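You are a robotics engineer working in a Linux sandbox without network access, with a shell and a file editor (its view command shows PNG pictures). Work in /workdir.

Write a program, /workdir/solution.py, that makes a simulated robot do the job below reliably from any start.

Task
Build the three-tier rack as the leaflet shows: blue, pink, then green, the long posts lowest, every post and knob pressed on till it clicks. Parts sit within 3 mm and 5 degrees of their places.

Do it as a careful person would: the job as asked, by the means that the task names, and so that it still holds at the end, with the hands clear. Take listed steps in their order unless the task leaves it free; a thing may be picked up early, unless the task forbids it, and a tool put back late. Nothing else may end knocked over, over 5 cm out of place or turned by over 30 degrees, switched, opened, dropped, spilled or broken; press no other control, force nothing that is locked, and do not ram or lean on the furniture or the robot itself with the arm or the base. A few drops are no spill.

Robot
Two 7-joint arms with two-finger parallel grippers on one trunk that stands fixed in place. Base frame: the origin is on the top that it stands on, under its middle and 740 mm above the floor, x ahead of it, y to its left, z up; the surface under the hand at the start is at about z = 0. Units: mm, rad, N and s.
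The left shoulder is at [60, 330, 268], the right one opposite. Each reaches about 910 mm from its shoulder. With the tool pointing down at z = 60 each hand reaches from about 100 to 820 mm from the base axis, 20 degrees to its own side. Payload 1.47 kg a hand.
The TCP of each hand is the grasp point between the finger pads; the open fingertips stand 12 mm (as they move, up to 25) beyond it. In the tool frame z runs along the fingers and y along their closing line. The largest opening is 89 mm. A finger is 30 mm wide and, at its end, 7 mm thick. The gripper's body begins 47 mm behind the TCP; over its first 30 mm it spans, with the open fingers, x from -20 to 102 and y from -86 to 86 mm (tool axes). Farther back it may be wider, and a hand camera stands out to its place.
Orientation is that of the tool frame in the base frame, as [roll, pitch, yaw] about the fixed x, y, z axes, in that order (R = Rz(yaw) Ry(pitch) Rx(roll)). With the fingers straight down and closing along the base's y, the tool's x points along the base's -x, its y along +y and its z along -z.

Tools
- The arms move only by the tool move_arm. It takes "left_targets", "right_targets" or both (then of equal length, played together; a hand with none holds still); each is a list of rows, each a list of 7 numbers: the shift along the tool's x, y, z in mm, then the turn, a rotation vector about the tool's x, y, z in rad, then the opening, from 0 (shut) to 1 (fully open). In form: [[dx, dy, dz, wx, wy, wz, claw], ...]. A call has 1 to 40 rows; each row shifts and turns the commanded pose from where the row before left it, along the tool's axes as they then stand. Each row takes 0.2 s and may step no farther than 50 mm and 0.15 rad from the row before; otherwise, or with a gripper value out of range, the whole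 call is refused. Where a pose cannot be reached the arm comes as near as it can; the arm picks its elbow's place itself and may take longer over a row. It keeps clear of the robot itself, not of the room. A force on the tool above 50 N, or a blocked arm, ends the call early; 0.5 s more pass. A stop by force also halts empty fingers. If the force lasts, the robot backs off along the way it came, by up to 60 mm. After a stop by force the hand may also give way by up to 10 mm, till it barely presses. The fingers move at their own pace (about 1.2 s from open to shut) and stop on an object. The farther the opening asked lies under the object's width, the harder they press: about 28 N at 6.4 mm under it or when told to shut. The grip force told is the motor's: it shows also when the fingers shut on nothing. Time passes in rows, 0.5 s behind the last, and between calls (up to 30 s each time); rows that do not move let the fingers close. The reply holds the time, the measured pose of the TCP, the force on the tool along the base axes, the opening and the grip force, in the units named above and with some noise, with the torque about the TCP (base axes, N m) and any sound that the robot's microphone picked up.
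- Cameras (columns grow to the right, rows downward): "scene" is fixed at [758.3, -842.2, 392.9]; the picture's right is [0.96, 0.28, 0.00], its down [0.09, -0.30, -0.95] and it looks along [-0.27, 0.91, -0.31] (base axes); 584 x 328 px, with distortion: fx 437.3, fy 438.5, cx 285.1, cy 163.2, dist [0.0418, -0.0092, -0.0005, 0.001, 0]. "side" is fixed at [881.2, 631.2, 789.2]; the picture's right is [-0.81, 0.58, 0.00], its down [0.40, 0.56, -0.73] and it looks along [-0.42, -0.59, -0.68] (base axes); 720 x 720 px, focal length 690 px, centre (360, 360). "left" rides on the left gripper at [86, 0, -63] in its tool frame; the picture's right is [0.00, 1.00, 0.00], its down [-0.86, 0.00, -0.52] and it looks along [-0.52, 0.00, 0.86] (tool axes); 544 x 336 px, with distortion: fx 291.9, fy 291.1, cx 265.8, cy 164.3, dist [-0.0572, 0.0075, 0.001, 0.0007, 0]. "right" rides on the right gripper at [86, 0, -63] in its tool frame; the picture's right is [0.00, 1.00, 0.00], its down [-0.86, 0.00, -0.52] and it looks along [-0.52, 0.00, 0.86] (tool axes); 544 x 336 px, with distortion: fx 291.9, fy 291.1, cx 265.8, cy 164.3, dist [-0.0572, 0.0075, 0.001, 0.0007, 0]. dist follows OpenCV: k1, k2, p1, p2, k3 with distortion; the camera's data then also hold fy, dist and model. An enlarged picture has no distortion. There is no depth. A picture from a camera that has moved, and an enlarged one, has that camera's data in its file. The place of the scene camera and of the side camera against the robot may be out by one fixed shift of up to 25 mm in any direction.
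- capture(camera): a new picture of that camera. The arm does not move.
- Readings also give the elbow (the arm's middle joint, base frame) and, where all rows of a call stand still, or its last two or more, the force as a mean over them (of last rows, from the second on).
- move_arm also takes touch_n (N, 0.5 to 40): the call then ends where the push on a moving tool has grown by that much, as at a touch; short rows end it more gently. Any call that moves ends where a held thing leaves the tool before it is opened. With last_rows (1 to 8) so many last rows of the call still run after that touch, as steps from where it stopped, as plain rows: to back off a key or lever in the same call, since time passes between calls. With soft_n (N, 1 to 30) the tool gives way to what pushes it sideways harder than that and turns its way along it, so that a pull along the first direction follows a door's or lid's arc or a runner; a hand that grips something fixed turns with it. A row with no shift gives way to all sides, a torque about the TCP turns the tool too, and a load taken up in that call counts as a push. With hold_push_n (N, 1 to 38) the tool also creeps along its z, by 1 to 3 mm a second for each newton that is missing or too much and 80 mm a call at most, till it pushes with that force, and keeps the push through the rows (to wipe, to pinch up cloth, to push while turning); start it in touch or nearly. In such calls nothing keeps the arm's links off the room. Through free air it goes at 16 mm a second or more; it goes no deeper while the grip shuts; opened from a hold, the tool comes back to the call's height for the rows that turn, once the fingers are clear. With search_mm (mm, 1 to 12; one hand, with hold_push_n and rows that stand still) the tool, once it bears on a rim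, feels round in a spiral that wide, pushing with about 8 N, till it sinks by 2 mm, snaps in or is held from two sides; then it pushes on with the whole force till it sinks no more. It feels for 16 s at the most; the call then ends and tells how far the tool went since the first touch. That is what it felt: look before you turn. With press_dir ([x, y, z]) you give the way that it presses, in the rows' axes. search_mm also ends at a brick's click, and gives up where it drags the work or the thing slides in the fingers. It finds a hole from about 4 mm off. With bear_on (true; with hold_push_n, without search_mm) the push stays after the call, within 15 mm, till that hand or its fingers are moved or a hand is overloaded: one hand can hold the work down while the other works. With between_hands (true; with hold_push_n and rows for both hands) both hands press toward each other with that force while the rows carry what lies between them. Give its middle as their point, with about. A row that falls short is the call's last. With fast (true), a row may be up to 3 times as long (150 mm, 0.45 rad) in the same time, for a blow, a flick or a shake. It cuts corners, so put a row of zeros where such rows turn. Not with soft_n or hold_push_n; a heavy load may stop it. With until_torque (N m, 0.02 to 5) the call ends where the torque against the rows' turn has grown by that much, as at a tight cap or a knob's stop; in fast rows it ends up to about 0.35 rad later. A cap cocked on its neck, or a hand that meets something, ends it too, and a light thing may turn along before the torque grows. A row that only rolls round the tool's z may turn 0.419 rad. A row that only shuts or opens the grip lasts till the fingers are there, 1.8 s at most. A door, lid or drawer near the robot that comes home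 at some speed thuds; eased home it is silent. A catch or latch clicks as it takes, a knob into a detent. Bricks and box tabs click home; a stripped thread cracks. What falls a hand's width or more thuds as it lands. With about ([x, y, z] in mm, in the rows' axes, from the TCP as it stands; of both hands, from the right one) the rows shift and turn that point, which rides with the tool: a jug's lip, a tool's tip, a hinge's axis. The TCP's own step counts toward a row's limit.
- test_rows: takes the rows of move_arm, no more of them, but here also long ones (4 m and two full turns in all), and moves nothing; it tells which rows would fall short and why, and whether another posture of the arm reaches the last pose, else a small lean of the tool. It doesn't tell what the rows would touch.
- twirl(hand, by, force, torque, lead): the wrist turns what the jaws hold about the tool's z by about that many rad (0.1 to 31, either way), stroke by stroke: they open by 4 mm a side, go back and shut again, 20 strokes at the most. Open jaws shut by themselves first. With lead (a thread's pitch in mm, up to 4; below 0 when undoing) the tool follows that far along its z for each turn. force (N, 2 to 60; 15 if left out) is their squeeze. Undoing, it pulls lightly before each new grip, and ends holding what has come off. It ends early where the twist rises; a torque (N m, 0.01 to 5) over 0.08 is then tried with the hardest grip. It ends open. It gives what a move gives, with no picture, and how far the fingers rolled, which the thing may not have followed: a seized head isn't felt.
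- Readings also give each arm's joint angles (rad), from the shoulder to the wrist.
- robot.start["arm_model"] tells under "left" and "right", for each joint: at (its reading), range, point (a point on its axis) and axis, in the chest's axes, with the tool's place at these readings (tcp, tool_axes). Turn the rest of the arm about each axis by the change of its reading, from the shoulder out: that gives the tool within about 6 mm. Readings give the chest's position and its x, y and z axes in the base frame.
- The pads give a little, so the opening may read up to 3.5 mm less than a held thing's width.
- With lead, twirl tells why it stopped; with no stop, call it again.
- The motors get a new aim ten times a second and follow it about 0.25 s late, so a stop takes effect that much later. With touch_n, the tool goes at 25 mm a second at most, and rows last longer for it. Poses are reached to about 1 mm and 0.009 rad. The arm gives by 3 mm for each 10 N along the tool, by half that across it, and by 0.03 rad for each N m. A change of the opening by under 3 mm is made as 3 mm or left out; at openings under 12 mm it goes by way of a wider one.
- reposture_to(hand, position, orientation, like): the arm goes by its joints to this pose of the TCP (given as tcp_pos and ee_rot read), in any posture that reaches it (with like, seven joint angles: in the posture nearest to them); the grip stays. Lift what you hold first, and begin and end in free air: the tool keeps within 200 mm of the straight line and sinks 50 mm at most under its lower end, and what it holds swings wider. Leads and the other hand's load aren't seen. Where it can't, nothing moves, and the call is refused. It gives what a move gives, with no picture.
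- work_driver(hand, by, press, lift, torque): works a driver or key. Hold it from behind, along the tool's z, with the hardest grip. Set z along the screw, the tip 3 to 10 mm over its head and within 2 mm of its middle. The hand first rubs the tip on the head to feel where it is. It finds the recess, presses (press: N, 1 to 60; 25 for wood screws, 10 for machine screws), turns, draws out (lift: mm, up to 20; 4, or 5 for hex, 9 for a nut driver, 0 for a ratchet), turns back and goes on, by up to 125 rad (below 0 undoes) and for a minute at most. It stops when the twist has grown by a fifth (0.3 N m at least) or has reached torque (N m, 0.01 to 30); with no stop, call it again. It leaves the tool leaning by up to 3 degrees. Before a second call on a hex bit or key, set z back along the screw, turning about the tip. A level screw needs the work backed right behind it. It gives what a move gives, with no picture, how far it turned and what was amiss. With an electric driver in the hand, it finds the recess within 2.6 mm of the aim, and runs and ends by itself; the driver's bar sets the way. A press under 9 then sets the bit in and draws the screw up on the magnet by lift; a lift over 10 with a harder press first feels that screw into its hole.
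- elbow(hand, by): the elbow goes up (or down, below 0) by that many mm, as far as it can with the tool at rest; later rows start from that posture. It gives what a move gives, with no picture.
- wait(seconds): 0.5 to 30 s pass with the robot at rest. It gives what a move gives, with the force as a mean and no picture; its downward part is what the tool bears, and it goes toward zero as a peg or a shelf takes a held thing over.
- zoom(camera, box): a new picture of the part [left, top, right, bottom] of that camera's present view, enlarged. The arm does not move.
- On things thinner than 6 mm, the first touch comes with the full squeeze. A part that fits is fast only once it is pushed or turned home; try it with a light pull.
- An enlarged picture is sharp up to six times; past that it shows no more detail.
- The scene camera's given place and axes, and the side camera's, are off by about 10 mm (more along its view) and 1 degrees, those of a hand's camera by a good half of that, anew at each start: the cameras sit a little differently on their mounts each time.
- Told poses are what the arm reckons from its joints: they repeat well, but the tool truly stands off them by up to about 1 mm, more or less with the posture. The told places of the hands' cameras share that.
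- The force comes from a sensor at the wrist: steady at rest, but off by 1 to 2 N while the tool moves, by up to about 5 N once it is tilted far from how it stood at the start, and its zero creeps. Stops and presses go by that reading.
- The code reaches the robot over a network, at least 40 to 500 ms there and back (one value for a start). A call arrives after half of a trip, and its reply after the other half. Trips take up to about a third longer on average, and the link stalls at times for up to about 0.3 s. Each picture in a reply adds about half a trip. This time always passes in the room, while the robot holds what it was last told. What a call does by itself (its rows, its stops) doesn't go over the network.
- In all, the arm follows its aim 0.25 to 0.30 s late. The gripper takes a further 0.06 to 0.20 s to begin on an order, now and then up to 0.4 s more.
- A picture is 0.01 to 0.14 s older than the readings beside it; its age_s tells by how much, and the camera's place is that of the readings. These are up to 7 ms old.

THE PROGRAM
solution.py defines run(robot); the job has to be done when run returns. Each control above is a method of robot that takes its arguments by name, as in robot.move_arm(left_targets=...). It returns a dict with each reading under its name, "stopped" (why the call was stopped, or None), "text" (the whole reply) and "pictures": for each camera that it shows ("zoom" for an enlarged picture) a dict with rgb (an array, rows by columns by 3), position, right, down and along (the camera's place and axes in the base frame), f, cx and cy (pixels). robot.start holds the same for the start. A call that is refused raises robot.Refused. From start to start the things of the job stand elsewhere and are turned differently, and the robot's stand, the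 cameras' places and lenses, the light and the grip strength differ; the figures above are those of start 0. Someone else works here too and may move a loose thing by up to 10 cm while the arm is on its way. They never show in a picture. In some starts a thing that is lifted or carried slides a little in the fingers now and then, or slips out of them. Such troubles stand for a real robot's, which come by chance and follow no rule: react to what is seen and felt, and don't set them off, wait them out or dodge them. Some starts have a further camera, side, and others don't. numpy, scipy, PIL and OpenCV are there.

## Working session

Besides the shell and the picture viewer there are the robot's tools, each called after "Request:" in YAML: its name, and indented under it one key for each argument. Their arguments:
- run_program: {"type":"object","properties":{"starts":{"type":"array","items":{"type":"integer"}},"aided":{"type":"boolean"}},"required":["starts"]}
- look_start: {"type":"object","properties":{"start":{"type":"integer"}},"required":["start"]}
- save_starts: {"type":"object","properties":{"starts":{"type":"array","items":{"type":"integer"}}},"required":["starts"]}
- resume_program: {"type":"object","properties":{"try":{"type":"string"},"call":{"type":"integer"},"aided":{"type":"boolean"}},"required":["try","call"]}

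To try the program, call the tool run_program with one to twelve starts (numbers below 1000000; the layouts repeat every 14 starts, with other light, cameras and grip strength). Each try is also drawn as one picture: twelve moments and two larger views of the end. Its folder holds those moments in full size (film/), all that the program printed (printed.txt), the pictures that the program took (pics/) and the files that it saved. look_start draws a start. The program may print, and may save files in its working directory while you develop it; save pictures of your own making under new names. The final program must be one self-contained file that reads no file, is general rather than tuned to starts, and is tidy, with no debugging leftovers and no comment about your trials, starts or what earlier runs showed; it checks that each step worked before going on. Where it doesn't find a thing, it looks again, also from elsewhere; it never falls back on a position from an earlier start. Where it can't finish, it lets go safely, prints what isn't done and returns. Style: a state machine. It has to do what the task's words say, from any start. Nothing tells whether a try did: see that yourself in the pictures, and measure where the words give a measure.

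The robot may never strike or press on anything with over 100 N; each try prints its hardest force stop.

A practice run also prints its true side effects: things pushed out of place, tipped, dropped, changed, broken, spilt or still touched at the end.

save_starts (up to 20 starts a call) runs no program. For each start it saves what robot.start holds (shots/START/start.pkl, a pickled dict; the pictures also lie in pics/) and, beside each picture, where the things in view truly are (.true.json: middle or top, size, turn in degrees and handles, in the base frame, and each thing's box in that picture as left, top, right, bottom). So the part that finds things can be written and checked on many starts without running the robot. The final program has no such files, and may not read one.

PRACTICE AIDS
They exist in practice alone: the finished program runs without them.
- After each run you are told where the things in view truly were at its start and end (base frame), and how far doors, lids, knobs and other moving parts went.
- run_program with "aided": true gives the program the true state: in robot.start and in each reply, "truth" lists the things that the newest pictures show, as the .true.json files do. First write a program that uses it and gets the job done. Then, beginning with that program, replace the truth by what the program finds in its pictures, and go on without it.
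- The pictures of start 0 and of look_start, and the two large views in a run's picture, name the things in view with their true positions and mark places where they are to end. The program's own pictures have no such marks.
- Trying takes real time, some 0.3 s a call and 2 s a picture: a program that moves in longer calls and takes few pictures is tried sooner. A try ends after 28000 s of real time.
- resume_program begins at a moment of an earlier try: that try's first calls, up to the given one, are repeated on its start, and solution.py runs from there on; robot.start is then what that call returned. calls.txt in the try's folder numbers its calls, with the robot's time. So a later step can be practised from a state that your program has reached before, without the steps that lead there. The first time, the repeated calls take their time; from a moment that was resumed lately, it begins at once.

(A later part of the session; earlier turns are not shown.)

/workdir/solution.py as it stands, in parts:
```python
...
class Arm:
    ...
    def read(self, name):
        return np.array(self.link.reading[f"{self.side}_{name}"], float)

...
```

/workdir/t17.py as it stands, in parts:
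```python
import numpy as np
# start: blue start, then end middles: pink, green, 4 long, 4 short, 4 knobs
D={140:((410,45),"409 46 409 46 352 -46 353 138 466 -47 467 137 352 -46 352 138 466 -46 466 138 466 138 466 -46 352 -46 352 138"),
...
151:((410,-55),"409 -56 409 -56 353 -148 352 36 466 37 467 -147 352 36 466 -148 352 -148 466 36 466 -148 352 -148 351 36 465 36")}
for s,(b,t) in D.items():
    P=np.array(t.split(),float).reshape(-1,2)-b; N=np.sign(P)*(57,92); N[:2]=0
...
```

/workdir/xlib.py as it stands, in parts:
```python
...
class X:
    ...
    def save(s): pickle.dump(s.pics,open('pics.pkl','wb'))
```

Request:
run_program:
  starts: [152,153,20417,311112,654321,987650]

```text
start 152: the program ran to its end; ended at 891 s after 459 calls; force stops 0; side effects: none; picture: runs/024_start152/film.png
truly, at the start (base frame, mm): pink rack tier middle [390.0, 325.0, 30.0], turned 90.0 degrees; green rack tier middle [361.0, -329.0, 30.0], turned -8.0 degrees; long post middle [560.0, -105.0, 52.0], turned -90.0 degrees; long post middle [530.0, -165.0, 52.0], turned -90.0 degrees; long post middle [560.0, -225.0, 52.0], turned -90.0 degrees; long post middle [530.0, -285.0, 52.0], turned -90.0 degrees; short post middle [525.0, 153.0, 22.0], turned 129.0 degrees; short post middle [495.0, 238.0, 22.0], turned 43.0 degrees; short post middle [523.0, 317.0, 22.0], turned -21.0 degrees; short post middle [509.0, 109.0, 22.0], turned -102.0 degrees; rack knob middle [551.0, 49.0, 23.0], turned -93.0 degrees; rack knob middle [520.0, -107.0, 23.0], turned 74.0 degrees; rack knob middle [528.0, -67.0, 23.0], turned -72.0 degrees; rack knob middle [359.0, 194.0, 23.0], turned -151.0 degrees; blue rack tier middle [410.0, 45.0, 30.0], turned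 90.0 degrees; black kit board middle [460.0, 45.0, 11.0], turned 90.0 degrees
truly, at the end (base frame, mm): pink rack tier middle [411.0, 43.0, 126.0], turned -91.0 degrees; green rack tier middle [412.0, 43.0, 202.0], turned -91.0 degrees; long post middle [355.0, 136.0, 78.0], turned -91.0 degrees; long post middle [469.0, 135.0, 78.0], turned -91.0 degrees; long post middle [353.0, -48.0, 78.0], turned -91.0 degrees; long post middle [467.0, -49.0, 78.0], turned -91.0 degrees; short post middle [355.0, 136.0, 164.0], turned 150.0 degrees; short post middle [469.0, 135.0, 164.0], turned 153.0 degrees; short post middle [353.0, -48.0, 164.0], turned 172.0 degrees; short post middle [467.0, -49.0, 164.0], turned -180.0 degrees; rack knob middle [356.0, 136.0, 221.0], turned -108.0 degrees; rack knob middle [354.0, -48.0, 221.0], turned 60.0 degrees; rack knob middle [468.0, -49.0, 221.0], turned 17.0 degrees; rack knob middle [470.0, 135.0, 221.0], turned 74.0 degrees; blue t-shirt middle [235.0, -549.0, 28.0], its own corners (two of the hem, then the upper outer ends) [[298.0, -567.0, 2.0], [269.0, -480.0, 2.0], [239.0, -453.0, 1.0], [279.0, -631.0, 1.0]], the middle of its top edge [135.0, -528.0, 2.0], 20% lying open
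The rack is built.

start 153: the program ran to its end; ended at 918 s after 490 calls; force stops 0; side effects: none; picture: runs/024_start153/film.png
truly, at the start (base frame, mm): pink rack tier middle [390.0, 225.0, 30.0], turned 90.0 degrees; green rack tier middle [336.0, -401.0, 30.0], turned -72.0 degrees; long post middle [560.0, -205.0, 52.0], turned -90.0 degrees; long post middle [530.0, -265.0, 52.0], turned -90.0 degrees; long post middle [560.0, -325.0, 52.0], turned -90.0 degrees; long post middle [530.0, -385.0, 52.0], turned -90.0 degrees; short post middle [445.0, 73.0, 22.0], turned -81.0 degrees; short post middle [489.0, 197.0, 21.0], turned -143.0 degrees; short post middle [559.0, -60.0, 22.0], turned -76.0 degrees; short post middle [604.0, 82.0, 22.0], turned 146.0 degrees; rack knob middle [563.0, -125.0, 23.0], turned -62.0 degrees; rack knob middle [530.0, 45.0, 23.0], turned -126.0 degrees; rack knob middle [477.0, -203.0, 23.0], turned 170.0 degrees; rack knob middle [592.0, 153.0, 23.0], turned 125.0 degrees; blue rack tier middle [410.0, -55.0, 30.0], turned 90.0 degrees; black kit board middle [460.0, -55.0, 11.0], turned 90.0 degrees
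truly, at the end (base frame, mm): pink rack tier middle [410.0, -56.0, 126.0], turned -90.0 degrees; green rack tier middle [410.0, -56.0, 202.0], turned 90.0 degrees; long post middle [353.0, -148.0, 78.0], turned -92.0 degrees; long post middle [353.0, 36.0, 78.0], turned -94.0 degrees; long post middle [467.0, 36.0, 78.0], turned -92.0 degrees; long post middle [467.0, -148.0, 78.0], turned -90.0 degrees; short post middle [353.0, 36.0, 164.0], turned 178.0 degrees; short post middle [467.0, -148.0, 164.0], turned 153.0 degrees; short post middle [467.0, 36.0, 164.0], turned 162.0 degrees; short post middle [353.0, -148.0, 164.0], turned -4.0 degrees; rack knob middle [353.0, -148.0, 221.0], turned -63.0 degrees; rack knob middle [467.0, 36.0, 221.0], turned 160.0 degrees; rack knob middle [467.0, -148.0, 221.0], turned -86.0 degrees; rack knob middle [353.0, 36.0, 221.0], turned 122.0 degrees; blue t-shirt middle [235.0, -649.0, 28.0], its own corners (two of the hem, then the upper outer ends) [[298.0, -667.0, 2.0], [269.0, -580.0, 2.0], [239.0, -553.0, 1.0], [279.0, -731.0, 1.0]], the middle of its top edge [135.0, -628.0, 2.0], 20% lying open
FIT_PART: the long post slipped out of the right hand
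The rack is built.

start 20417: the program ran to its end; ended at 815 s after 476 calls; force stops 0; side effects: none; picture: runs/024_start20417/film.png
truly, at the start (base frame, mm): pink rack tier middle [404.0, 302.0, 30.0], turned -1.0 degrees; green rack tier middle [372.0, -349.0, 30.0], turned -64.0 degrees; long post middle [560.0, -155.0, 52.0], turned -90.0 degrees; long post middle [530.0, -215.0, 52.0], turned -90.0 degrees; long post middle [560.0, -275.0, 52.0], turned -90.0 degrees; long post middle [530.0, -335.0, 52.0], turned -90.0 degrees; short post middle [526.0, -127.0, 22.0], turned -24.0 degrees; short post middle [557.0, 186.0, 22.0], turned 28.0 degrees; short post middle [590.0, 231.0, 22.0], turned -35.0 degrees; short post middle [528.0, 142.0, 22.0], turned -38.0 degrees; rack knob middle [541.0, 6.0, 23.0], turned 146.0 degrees; rack knob middle [445.0, 194.0, 23.0], turned 173.0 degrees; rack knob middle [518.0, -58.0, 23.0], turned 112.0 degrees; rack knob middle [515.0, 91.0, 23.0], turned -143.0 degrees; three-tier rack leaflet middle [165.0, 6.0, 133.0], turned 93.0 degrees; blue rack tier middle [410.0, -5.0, 30.0], turned 90.0 degrees
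truly, at the end (base frame, mm): pink rack tier middle [411.0, -6.0, 126.0], turned 90.0 degrees; green rack tier middle [411.0, -6.0, 202.0], turned 90.0 degrees; long post middle [468.0, 86.0, 78.0], turned -90.0 degrees; long post middle [354.0, -98.0, 78.0], turned -91.0 degrees; long post middle [468.0, -98.0, 78.0], turned -91.0 degrees; long post middle [354.0, 86.0, 78.0], turned -90.0 degrees; short post middle [354.0, 86.0, 164.0], turned -156.0 degrees; short post middle [354.0, -98.0, 164.0], turned 152.0 degrees; short post middle [468.0, -98.0, 164.0], turned 175.0 degrees; short post middle [468.0, 86.0, 164.0], turned 179.0 degrees; rack knob middle [468.0, 86.0, 221.0], turned 72.0 degrees; rack knob middle [354.0, 86.0, 221.0], turned 145.0 degrees; rack knob middle [354.0, -98.0, 221.0], turned 155.0 degrees; rack knob middle [468.0, -98.0, 221.0], turned -54.0 degrees; blue t-shirt middle [235.0, -599.0, 28.0], its own corners (two of the hem, then the upper outer ends) [[298.0, -617.0, 2.0], [269.0, -530.0, 2.0], [239.0, -503.0, 1.0], [279.0, -681.0, 1.0]], the middle of its top edge [135.0, -578.0, 2.0], 20% lying open
The rack is built.

start 311112: the program ran to its end; ended at 926 s after 474 calls; force stops 0; side effects: none; picture: runs/024_start311112/film.png
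truly, at the start (base frame, mm): pink rack tier middle [390.0, 275.0, 30.0], turned 90.0 degrees; green rack tier middle [348.0, -353.0, 30.0], turned 76.0 degrees; long post middle [560.0, -155.0, 52.0], turned -90.0 degrees; long post middle [530.0, -215.0, 52.0], turned -90.0 degrees; long post middle [560.0, -275.0, 52.0], turned -90.0 degrees; long post middle [530.0, -335.0, 52.0], turned -90.0 degrees; short post middle [533.0, 136.0, 22.0], turned -127.0 degrees; short post middle [437.0, 134.0, 22.0], turned -161.0 degrees; short post middle [516.0, 91.0, 22.0], turned -26.0 degrees; short post middle [570.0, 312.0, 22.0], turned -66.0 degrees; rack knob middle [550.0, -113.0, 23.0], turned 99.0 degrees; rack knob middle [408.0, -154.0, 23.0], turned -84.0 degrees; rack knob middle [496.0, -186.0, 23.0], turned 164.0 degrees; rack knob middle [513.0, 282.0, 23.0], turned -178.0 degrees; blue rack tier middle [410.0, -5.0, 30.0], turned 90.0 degrees; three-tier rack leaflet middle [165.0, 3.0, 133.0], turned 92.0 degrees
truly, at the end (base frame, mm): pink rack tier middle [410.0, -6.0, 126.0], turned -90.0 degrees; green rack tier middle [410.0, -6.0, 202.0], turned -90.0 degrees; long post middle [353.0, -98.0, 78.0], turned -90.0 degrees; long post middle [466.0, 87.0, 78.0], turned -90.0 degrees; long post middle [352.0, 86.0, 78.0], turned -90.0 degrees; long post middle [467.0, -97.0, 78.0], turned -90.0 degrees; short post middle [467.0, -97.0, 164.0], turned 177.0 degrees; short post middle [353.0, -98.0, 164.0], turned 153.0 degrees; short post middle [352.0, 86.0, 164.0], turned 175.0 degrees; short post middle [466.0, 87.0, 164.0], turned 178.0 degrees; rack knob middle [467.0, -98.0, 221.0], turned 178.0 degrees; rack knob middle [466.0, 86.0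, 221.0], turned 80.0 degrees; rack knob middle [353.0, -99.0, 221.0], turned 164.0 degrees; rack knob middle [352.0, 85.0, 221.0], turned -178.0 degrees; blue t-shirt middle [235.0, -599.0, 28.0], its own corners (two of the hem, then the upper outer ends) [[298.0, -617.0, 2.0], [269.0, -530.0, 2.0], [239.0, -503.0, 1.0], [279.0, -681.0, 1.0]], the middle of its top edge [135.0, -578.0, 2.0], 20% lying open
The rack is built.

start 654321: the program ran to its end; ended at 895 s after 473 calls; force stops 0; side effects: none; picture: runs/024_start654321/film.png
truly, at the start (base frame, mm): pink rack tier middle [390.0, 225.0, 30.0], turned 90.0 degrees; green rack tier middle [390.0, -397.0, 30.0], turned 87.0 degrees; long post middle [560.0, -205.0, 52.0], turned -90.0 degrees; long post middle [530.0, -265.0, 52.0], turned -90.0 degrees; long post middle [560.0, -325.0, 52.0], turned -90.0 degrees; long post middle [530.0, -385.0, 52.0], turned -90.0 degrees; short post middle [512.0, 14.0, 22.0], turned -35.0 degrees; short post middle [566.0, 81.0, 22.0], turned 14.0 degrees; short post middle [569.0, -32.0, 22.0], turned 50.0 degrees; short post middle [403.0, 82.0, 22.0], turned -11.0 degrees; rack knob middle [376.0, -192.0, 23.0], turned 164.0 degrees; rack knob middle [409.0, -254.0, 23.0], turned -122.0 degrees; rack knob middle [492.0, 154.0, 23.0], turned -13.0 degrees; rack knob middle [492.0, 218.0, 23.0], turned -127.0 degrees; blue rack tier middle [410.0, -55.0, 30.0], turned 90.0 degrees; black kit board middle [460.0, -55.0, 11.0], turned 90.0 degrees
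truly, at the end (base frame, mm): pink rack tier middle [410.0, -54.0, 126.0], turned -90.0 degrees; green rack tier middle [410.0, -54.0, 202.0], turned -90.0 degrees; long post middle [353.0, 38.0, 78.0], turned -91.0 degrees; long post middle [467.0, 37.0, 78.0], turned -91.0 degrees; long post middle [466.0, -147.0, 78.0], turned -90.0 degrees; long post middle [352.0, -146.0, 78.0], turned -91.0 degrees; short post middle [466.0, -146.0, 164.0], turned 176.0 degrees; short post middle [467.0, 38.0, 164.0], turned 153.0 degrees; short post middle [353.0, 38.0, 164.0], turned -175.0 degrees; short post middle [352.0, -146.0, 164.0], turned 176.0 degrees; rack knob middle [467.0, -146.0, 221.0], turned -61.0 degrees; rack knob middle [353.0, -146.0, 221.0], turned -78.0 degrees; rack knob middle [467.0, 38.0, 221.0], turned -13.0 degrees; rack knob middle [353.0, 38.0, 221.0], turned -126.0 degrees; blue t-shirt middle [235.0, -649.0, 28.0], its own corners (two of the hem, then the upper outer ends) [[298.0, -667.0, 2.0], [269.0, -580.0, 2.0], [239.0, -553.0, 1.0], [279.0, -731.0, 1.0]], the middle of its top edge [135.0, -628.0, 2.0], 20% lying open
The rack is built.

start 987650: the program ran to its end; ended at 1085 s after 589 calls; force stops 0; side effects: none; picture: runs/024_start987650/film.png
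truly, at the start (base frame, mm): pink rack tier middle [384.0, 261.0, 30.0], turned 75.0 degrees; green rack tier middle [433.0, -295.0, 30.0], turned -87.0 degrees; long post middle [560.0, -205.0, 52.0], turned -90.0 degrees; long post middle [530.0, -265.0, 52.0], turned -90.0 degrees; long post middle [560.0, -325.0, 52.0], turned -90.0 degrees; long post middle [530.0, -385.0, 52.0], turned -90.0 degrees; short post middle [525.0, 203.0, 21.0], turned -97.0 degrees; short post middle [493.0, 239.0, 21.0], turned 44.0 degrees; short post middle [592.0, 264.0, 22.0], turned -89.0 degrees; short post middle [481.0, 79.0, 22.0], turned 127.0 degrees; rack knob middle [574.0, -102.0, 23.0], turned 96.0 degrees; rack knob middle [517.0, 17.0, 23.0], turned 167.0 degrees; rack knob middle [341.0, 92.0, 23.0], turned 123.0 degrees; rack knob middle [524.0, -55.0, 23.0], turned 145.0 degrees; blue rack tier middle [410.0, -55.0, 30.0], turned 90.0 degrees; three-tier rack leaflet middle [170.0, -39.0, 133.0], turned 89.0 degrees
truly, at the end (base frame, mm): pink rack tier middle [410.0, -55.0, 126.0], turned -90.0 degrees; green rack tier middle [410.0, -55.0, 202.0], turned 90.0 degrees; long post middle [354.0, -147.0, 78.0], turned -90.0 degrees; long post middle [467.0, 37.0, 78.0], turned -90.0 degrees; long post middle [353.0, 37.0, 78.0], turned -90.0 degrees; long post middle [468.0, -147.0, 78.0], turned -90.0 degrees; short post middle [467.0, 37.0, 164.0], turned -146.0 degrees; short post middle [354.0, -147.0, 164.0], turned -102.0 degrees; short post middle [468.0, -147.0, 164.0], turned 176.0 degrees; short post middle [353.0, 37.0, 164.0], turned 153.0 degrees; rack knob middle [353.0, -147.0, 221.0], turned 94.0 degrees; rack knob middle [353.0,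 37.0, 221.0], turned 122.0 degrees; rack knob middle [467.0, 37.0, 221.0], turned -11.0 degrees; rack knob middle [467.0, -147.0, 221.0], turned -142.0 degrees; blue t-shirt middle [235.0, -649.0, 28.0], its own corners (two of the hem, then the upper outer ends) [[298.0, -667.0, 2.0], [269.0, -580.0, 2.0], [239.0, -553.0, 1.0], [279.0, -731.0, 1.0]], the middle of its top edge [135.0, -628.0, 2.0], 20% lying open
FIT_PART: the short post slipped out of the right hand
PICK: the short post is not where it was
The rack is built.
```

```bash
cd /workdir && python3 - <<'E'
import re
s=open('t17.py').read()
new='''D={152:((410,45),"411 43 412 43 355 136 469 135 353 -48 467 -49 355 136 469 135 353 -48 467 -49 356 136 354 -48 468 -49 470 135"),
153:((410,-55),"410 -56 410 -56 353 -148 353 36 467 36 467 -148 353 36 467 -148 467 36 353 -148 353 -148 467 36 467 -148 353 36"),
20417:((410,-5),"411 -6 411 -6 468 86 354 -98 468 -98 354 86 354 86 354 -98 468 -98 468 86 468 86 354 86 354 -98 468 -98"),
311112:((410,-5),"410 -6 410 -6 353 -98 466 87 352 86 467 -97 467 -97 353 -98 352 86 466 87 467 -98 466 86 353 -99 352 85"),
654321:((410,-55),"410 -54 410 -54 353 38 467 37 466 -147 352 -146 466 -146 467 38 353 38 352 -146 467 -146 353 -146 467 38 353 38"),
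987650:((410,-55),"410 -55 410 -55 354 -147 467 37 353 37 468 -147 467 37 354 -147 468 -147 353 37 353 -147 353 37 467 37 467 -147")}
'''
exec('import numpy as np\n'+new+s[s.index('for s,(b,t)'):])
from PIL import Image, ImageDraw
import glob
m=Image.new('RGB',(3*520,2*325))
for i,r in enumerate(sorted(glob.glob('runs/024_start*'))):
    a=Image.open(sorted(glob.glob(r+'/film/*.png'))[-1]).convert('RGB').resize((520,325),Image.LANCZOS)
    ImageDraw.Draw(a).text((4,2),r.split('start')[1],fill='yellow'); m.paste(a,(i%3*520,i//3*325))
m.save('v/ends6.png')
E
md5sum solution.py runs/02[124]_*/solution.py | cut -c1-32 | sort | uniq -c
cat runs/02[124]_*/printed.txt | sort | uniq -c
grep -n -i "start [0-9]\|trial\|debug\|todo\|open(" solution.py
```

```text
152 worst in the rack 1.1  worst from where blue started 3.6  rack shift 1.8 turn -0.59 deg
153 worst in the rack 0.0  worst from where blue started 1.0  rack shift 1.0 turn 0.00 deg
20417 worst in the rack 0.0  worst from where blue started 1.4  rack shift 1.4 turn 0.00 deg
311112 worst in the rack 1.1  worst from where blue started 2.2  rack shift 0.7 turn 0.36 deg
654321 worst in the rack 1.4  worst from where blue started 1.4  rack shift 0.7 turn -0.36 deg
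987650 worst in the rack 0.9  worst from where blue started 1.0  rack shift 0.5 turn 0.23 deg
     19 bd942829b14a78f3b045e4a4a8dbe2c3
      1 FIT_PART: the long post slipped out of the right hand
      2 FIT_PART: the short post slipped out of the right hand
      1 FIT_TIER: the green slipped out of the right hand
      1 PICK: the fingers met something on the way down to the short post
      1 PICK: the knob is not where it was
      1 PICK: the left hand did not get hold of the short post
      1 PICK: the right hand did not get hold of the knob
      2 PICK: the short post is not where it was
      1 PICK: the short post slipped out of the left hand
     18 The rack is built.
```

View /workdir/v/ends6.png

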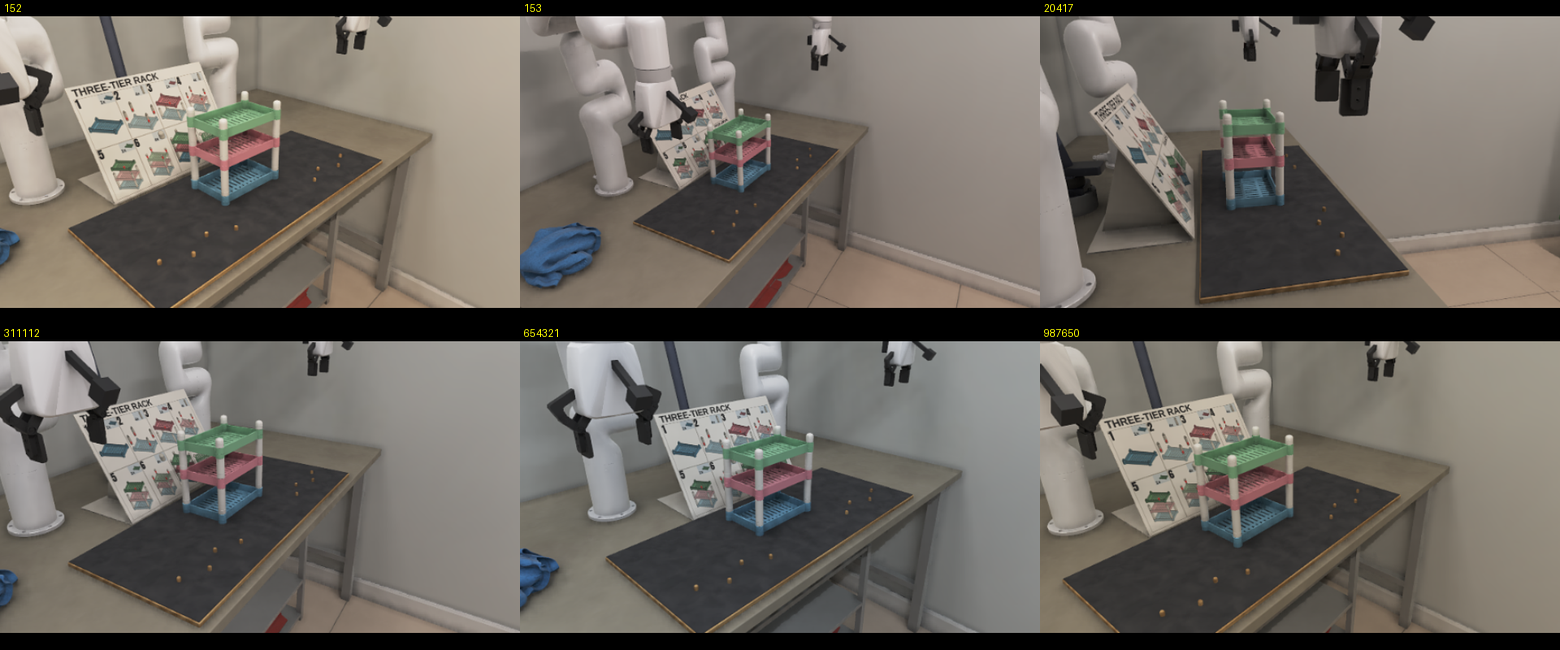

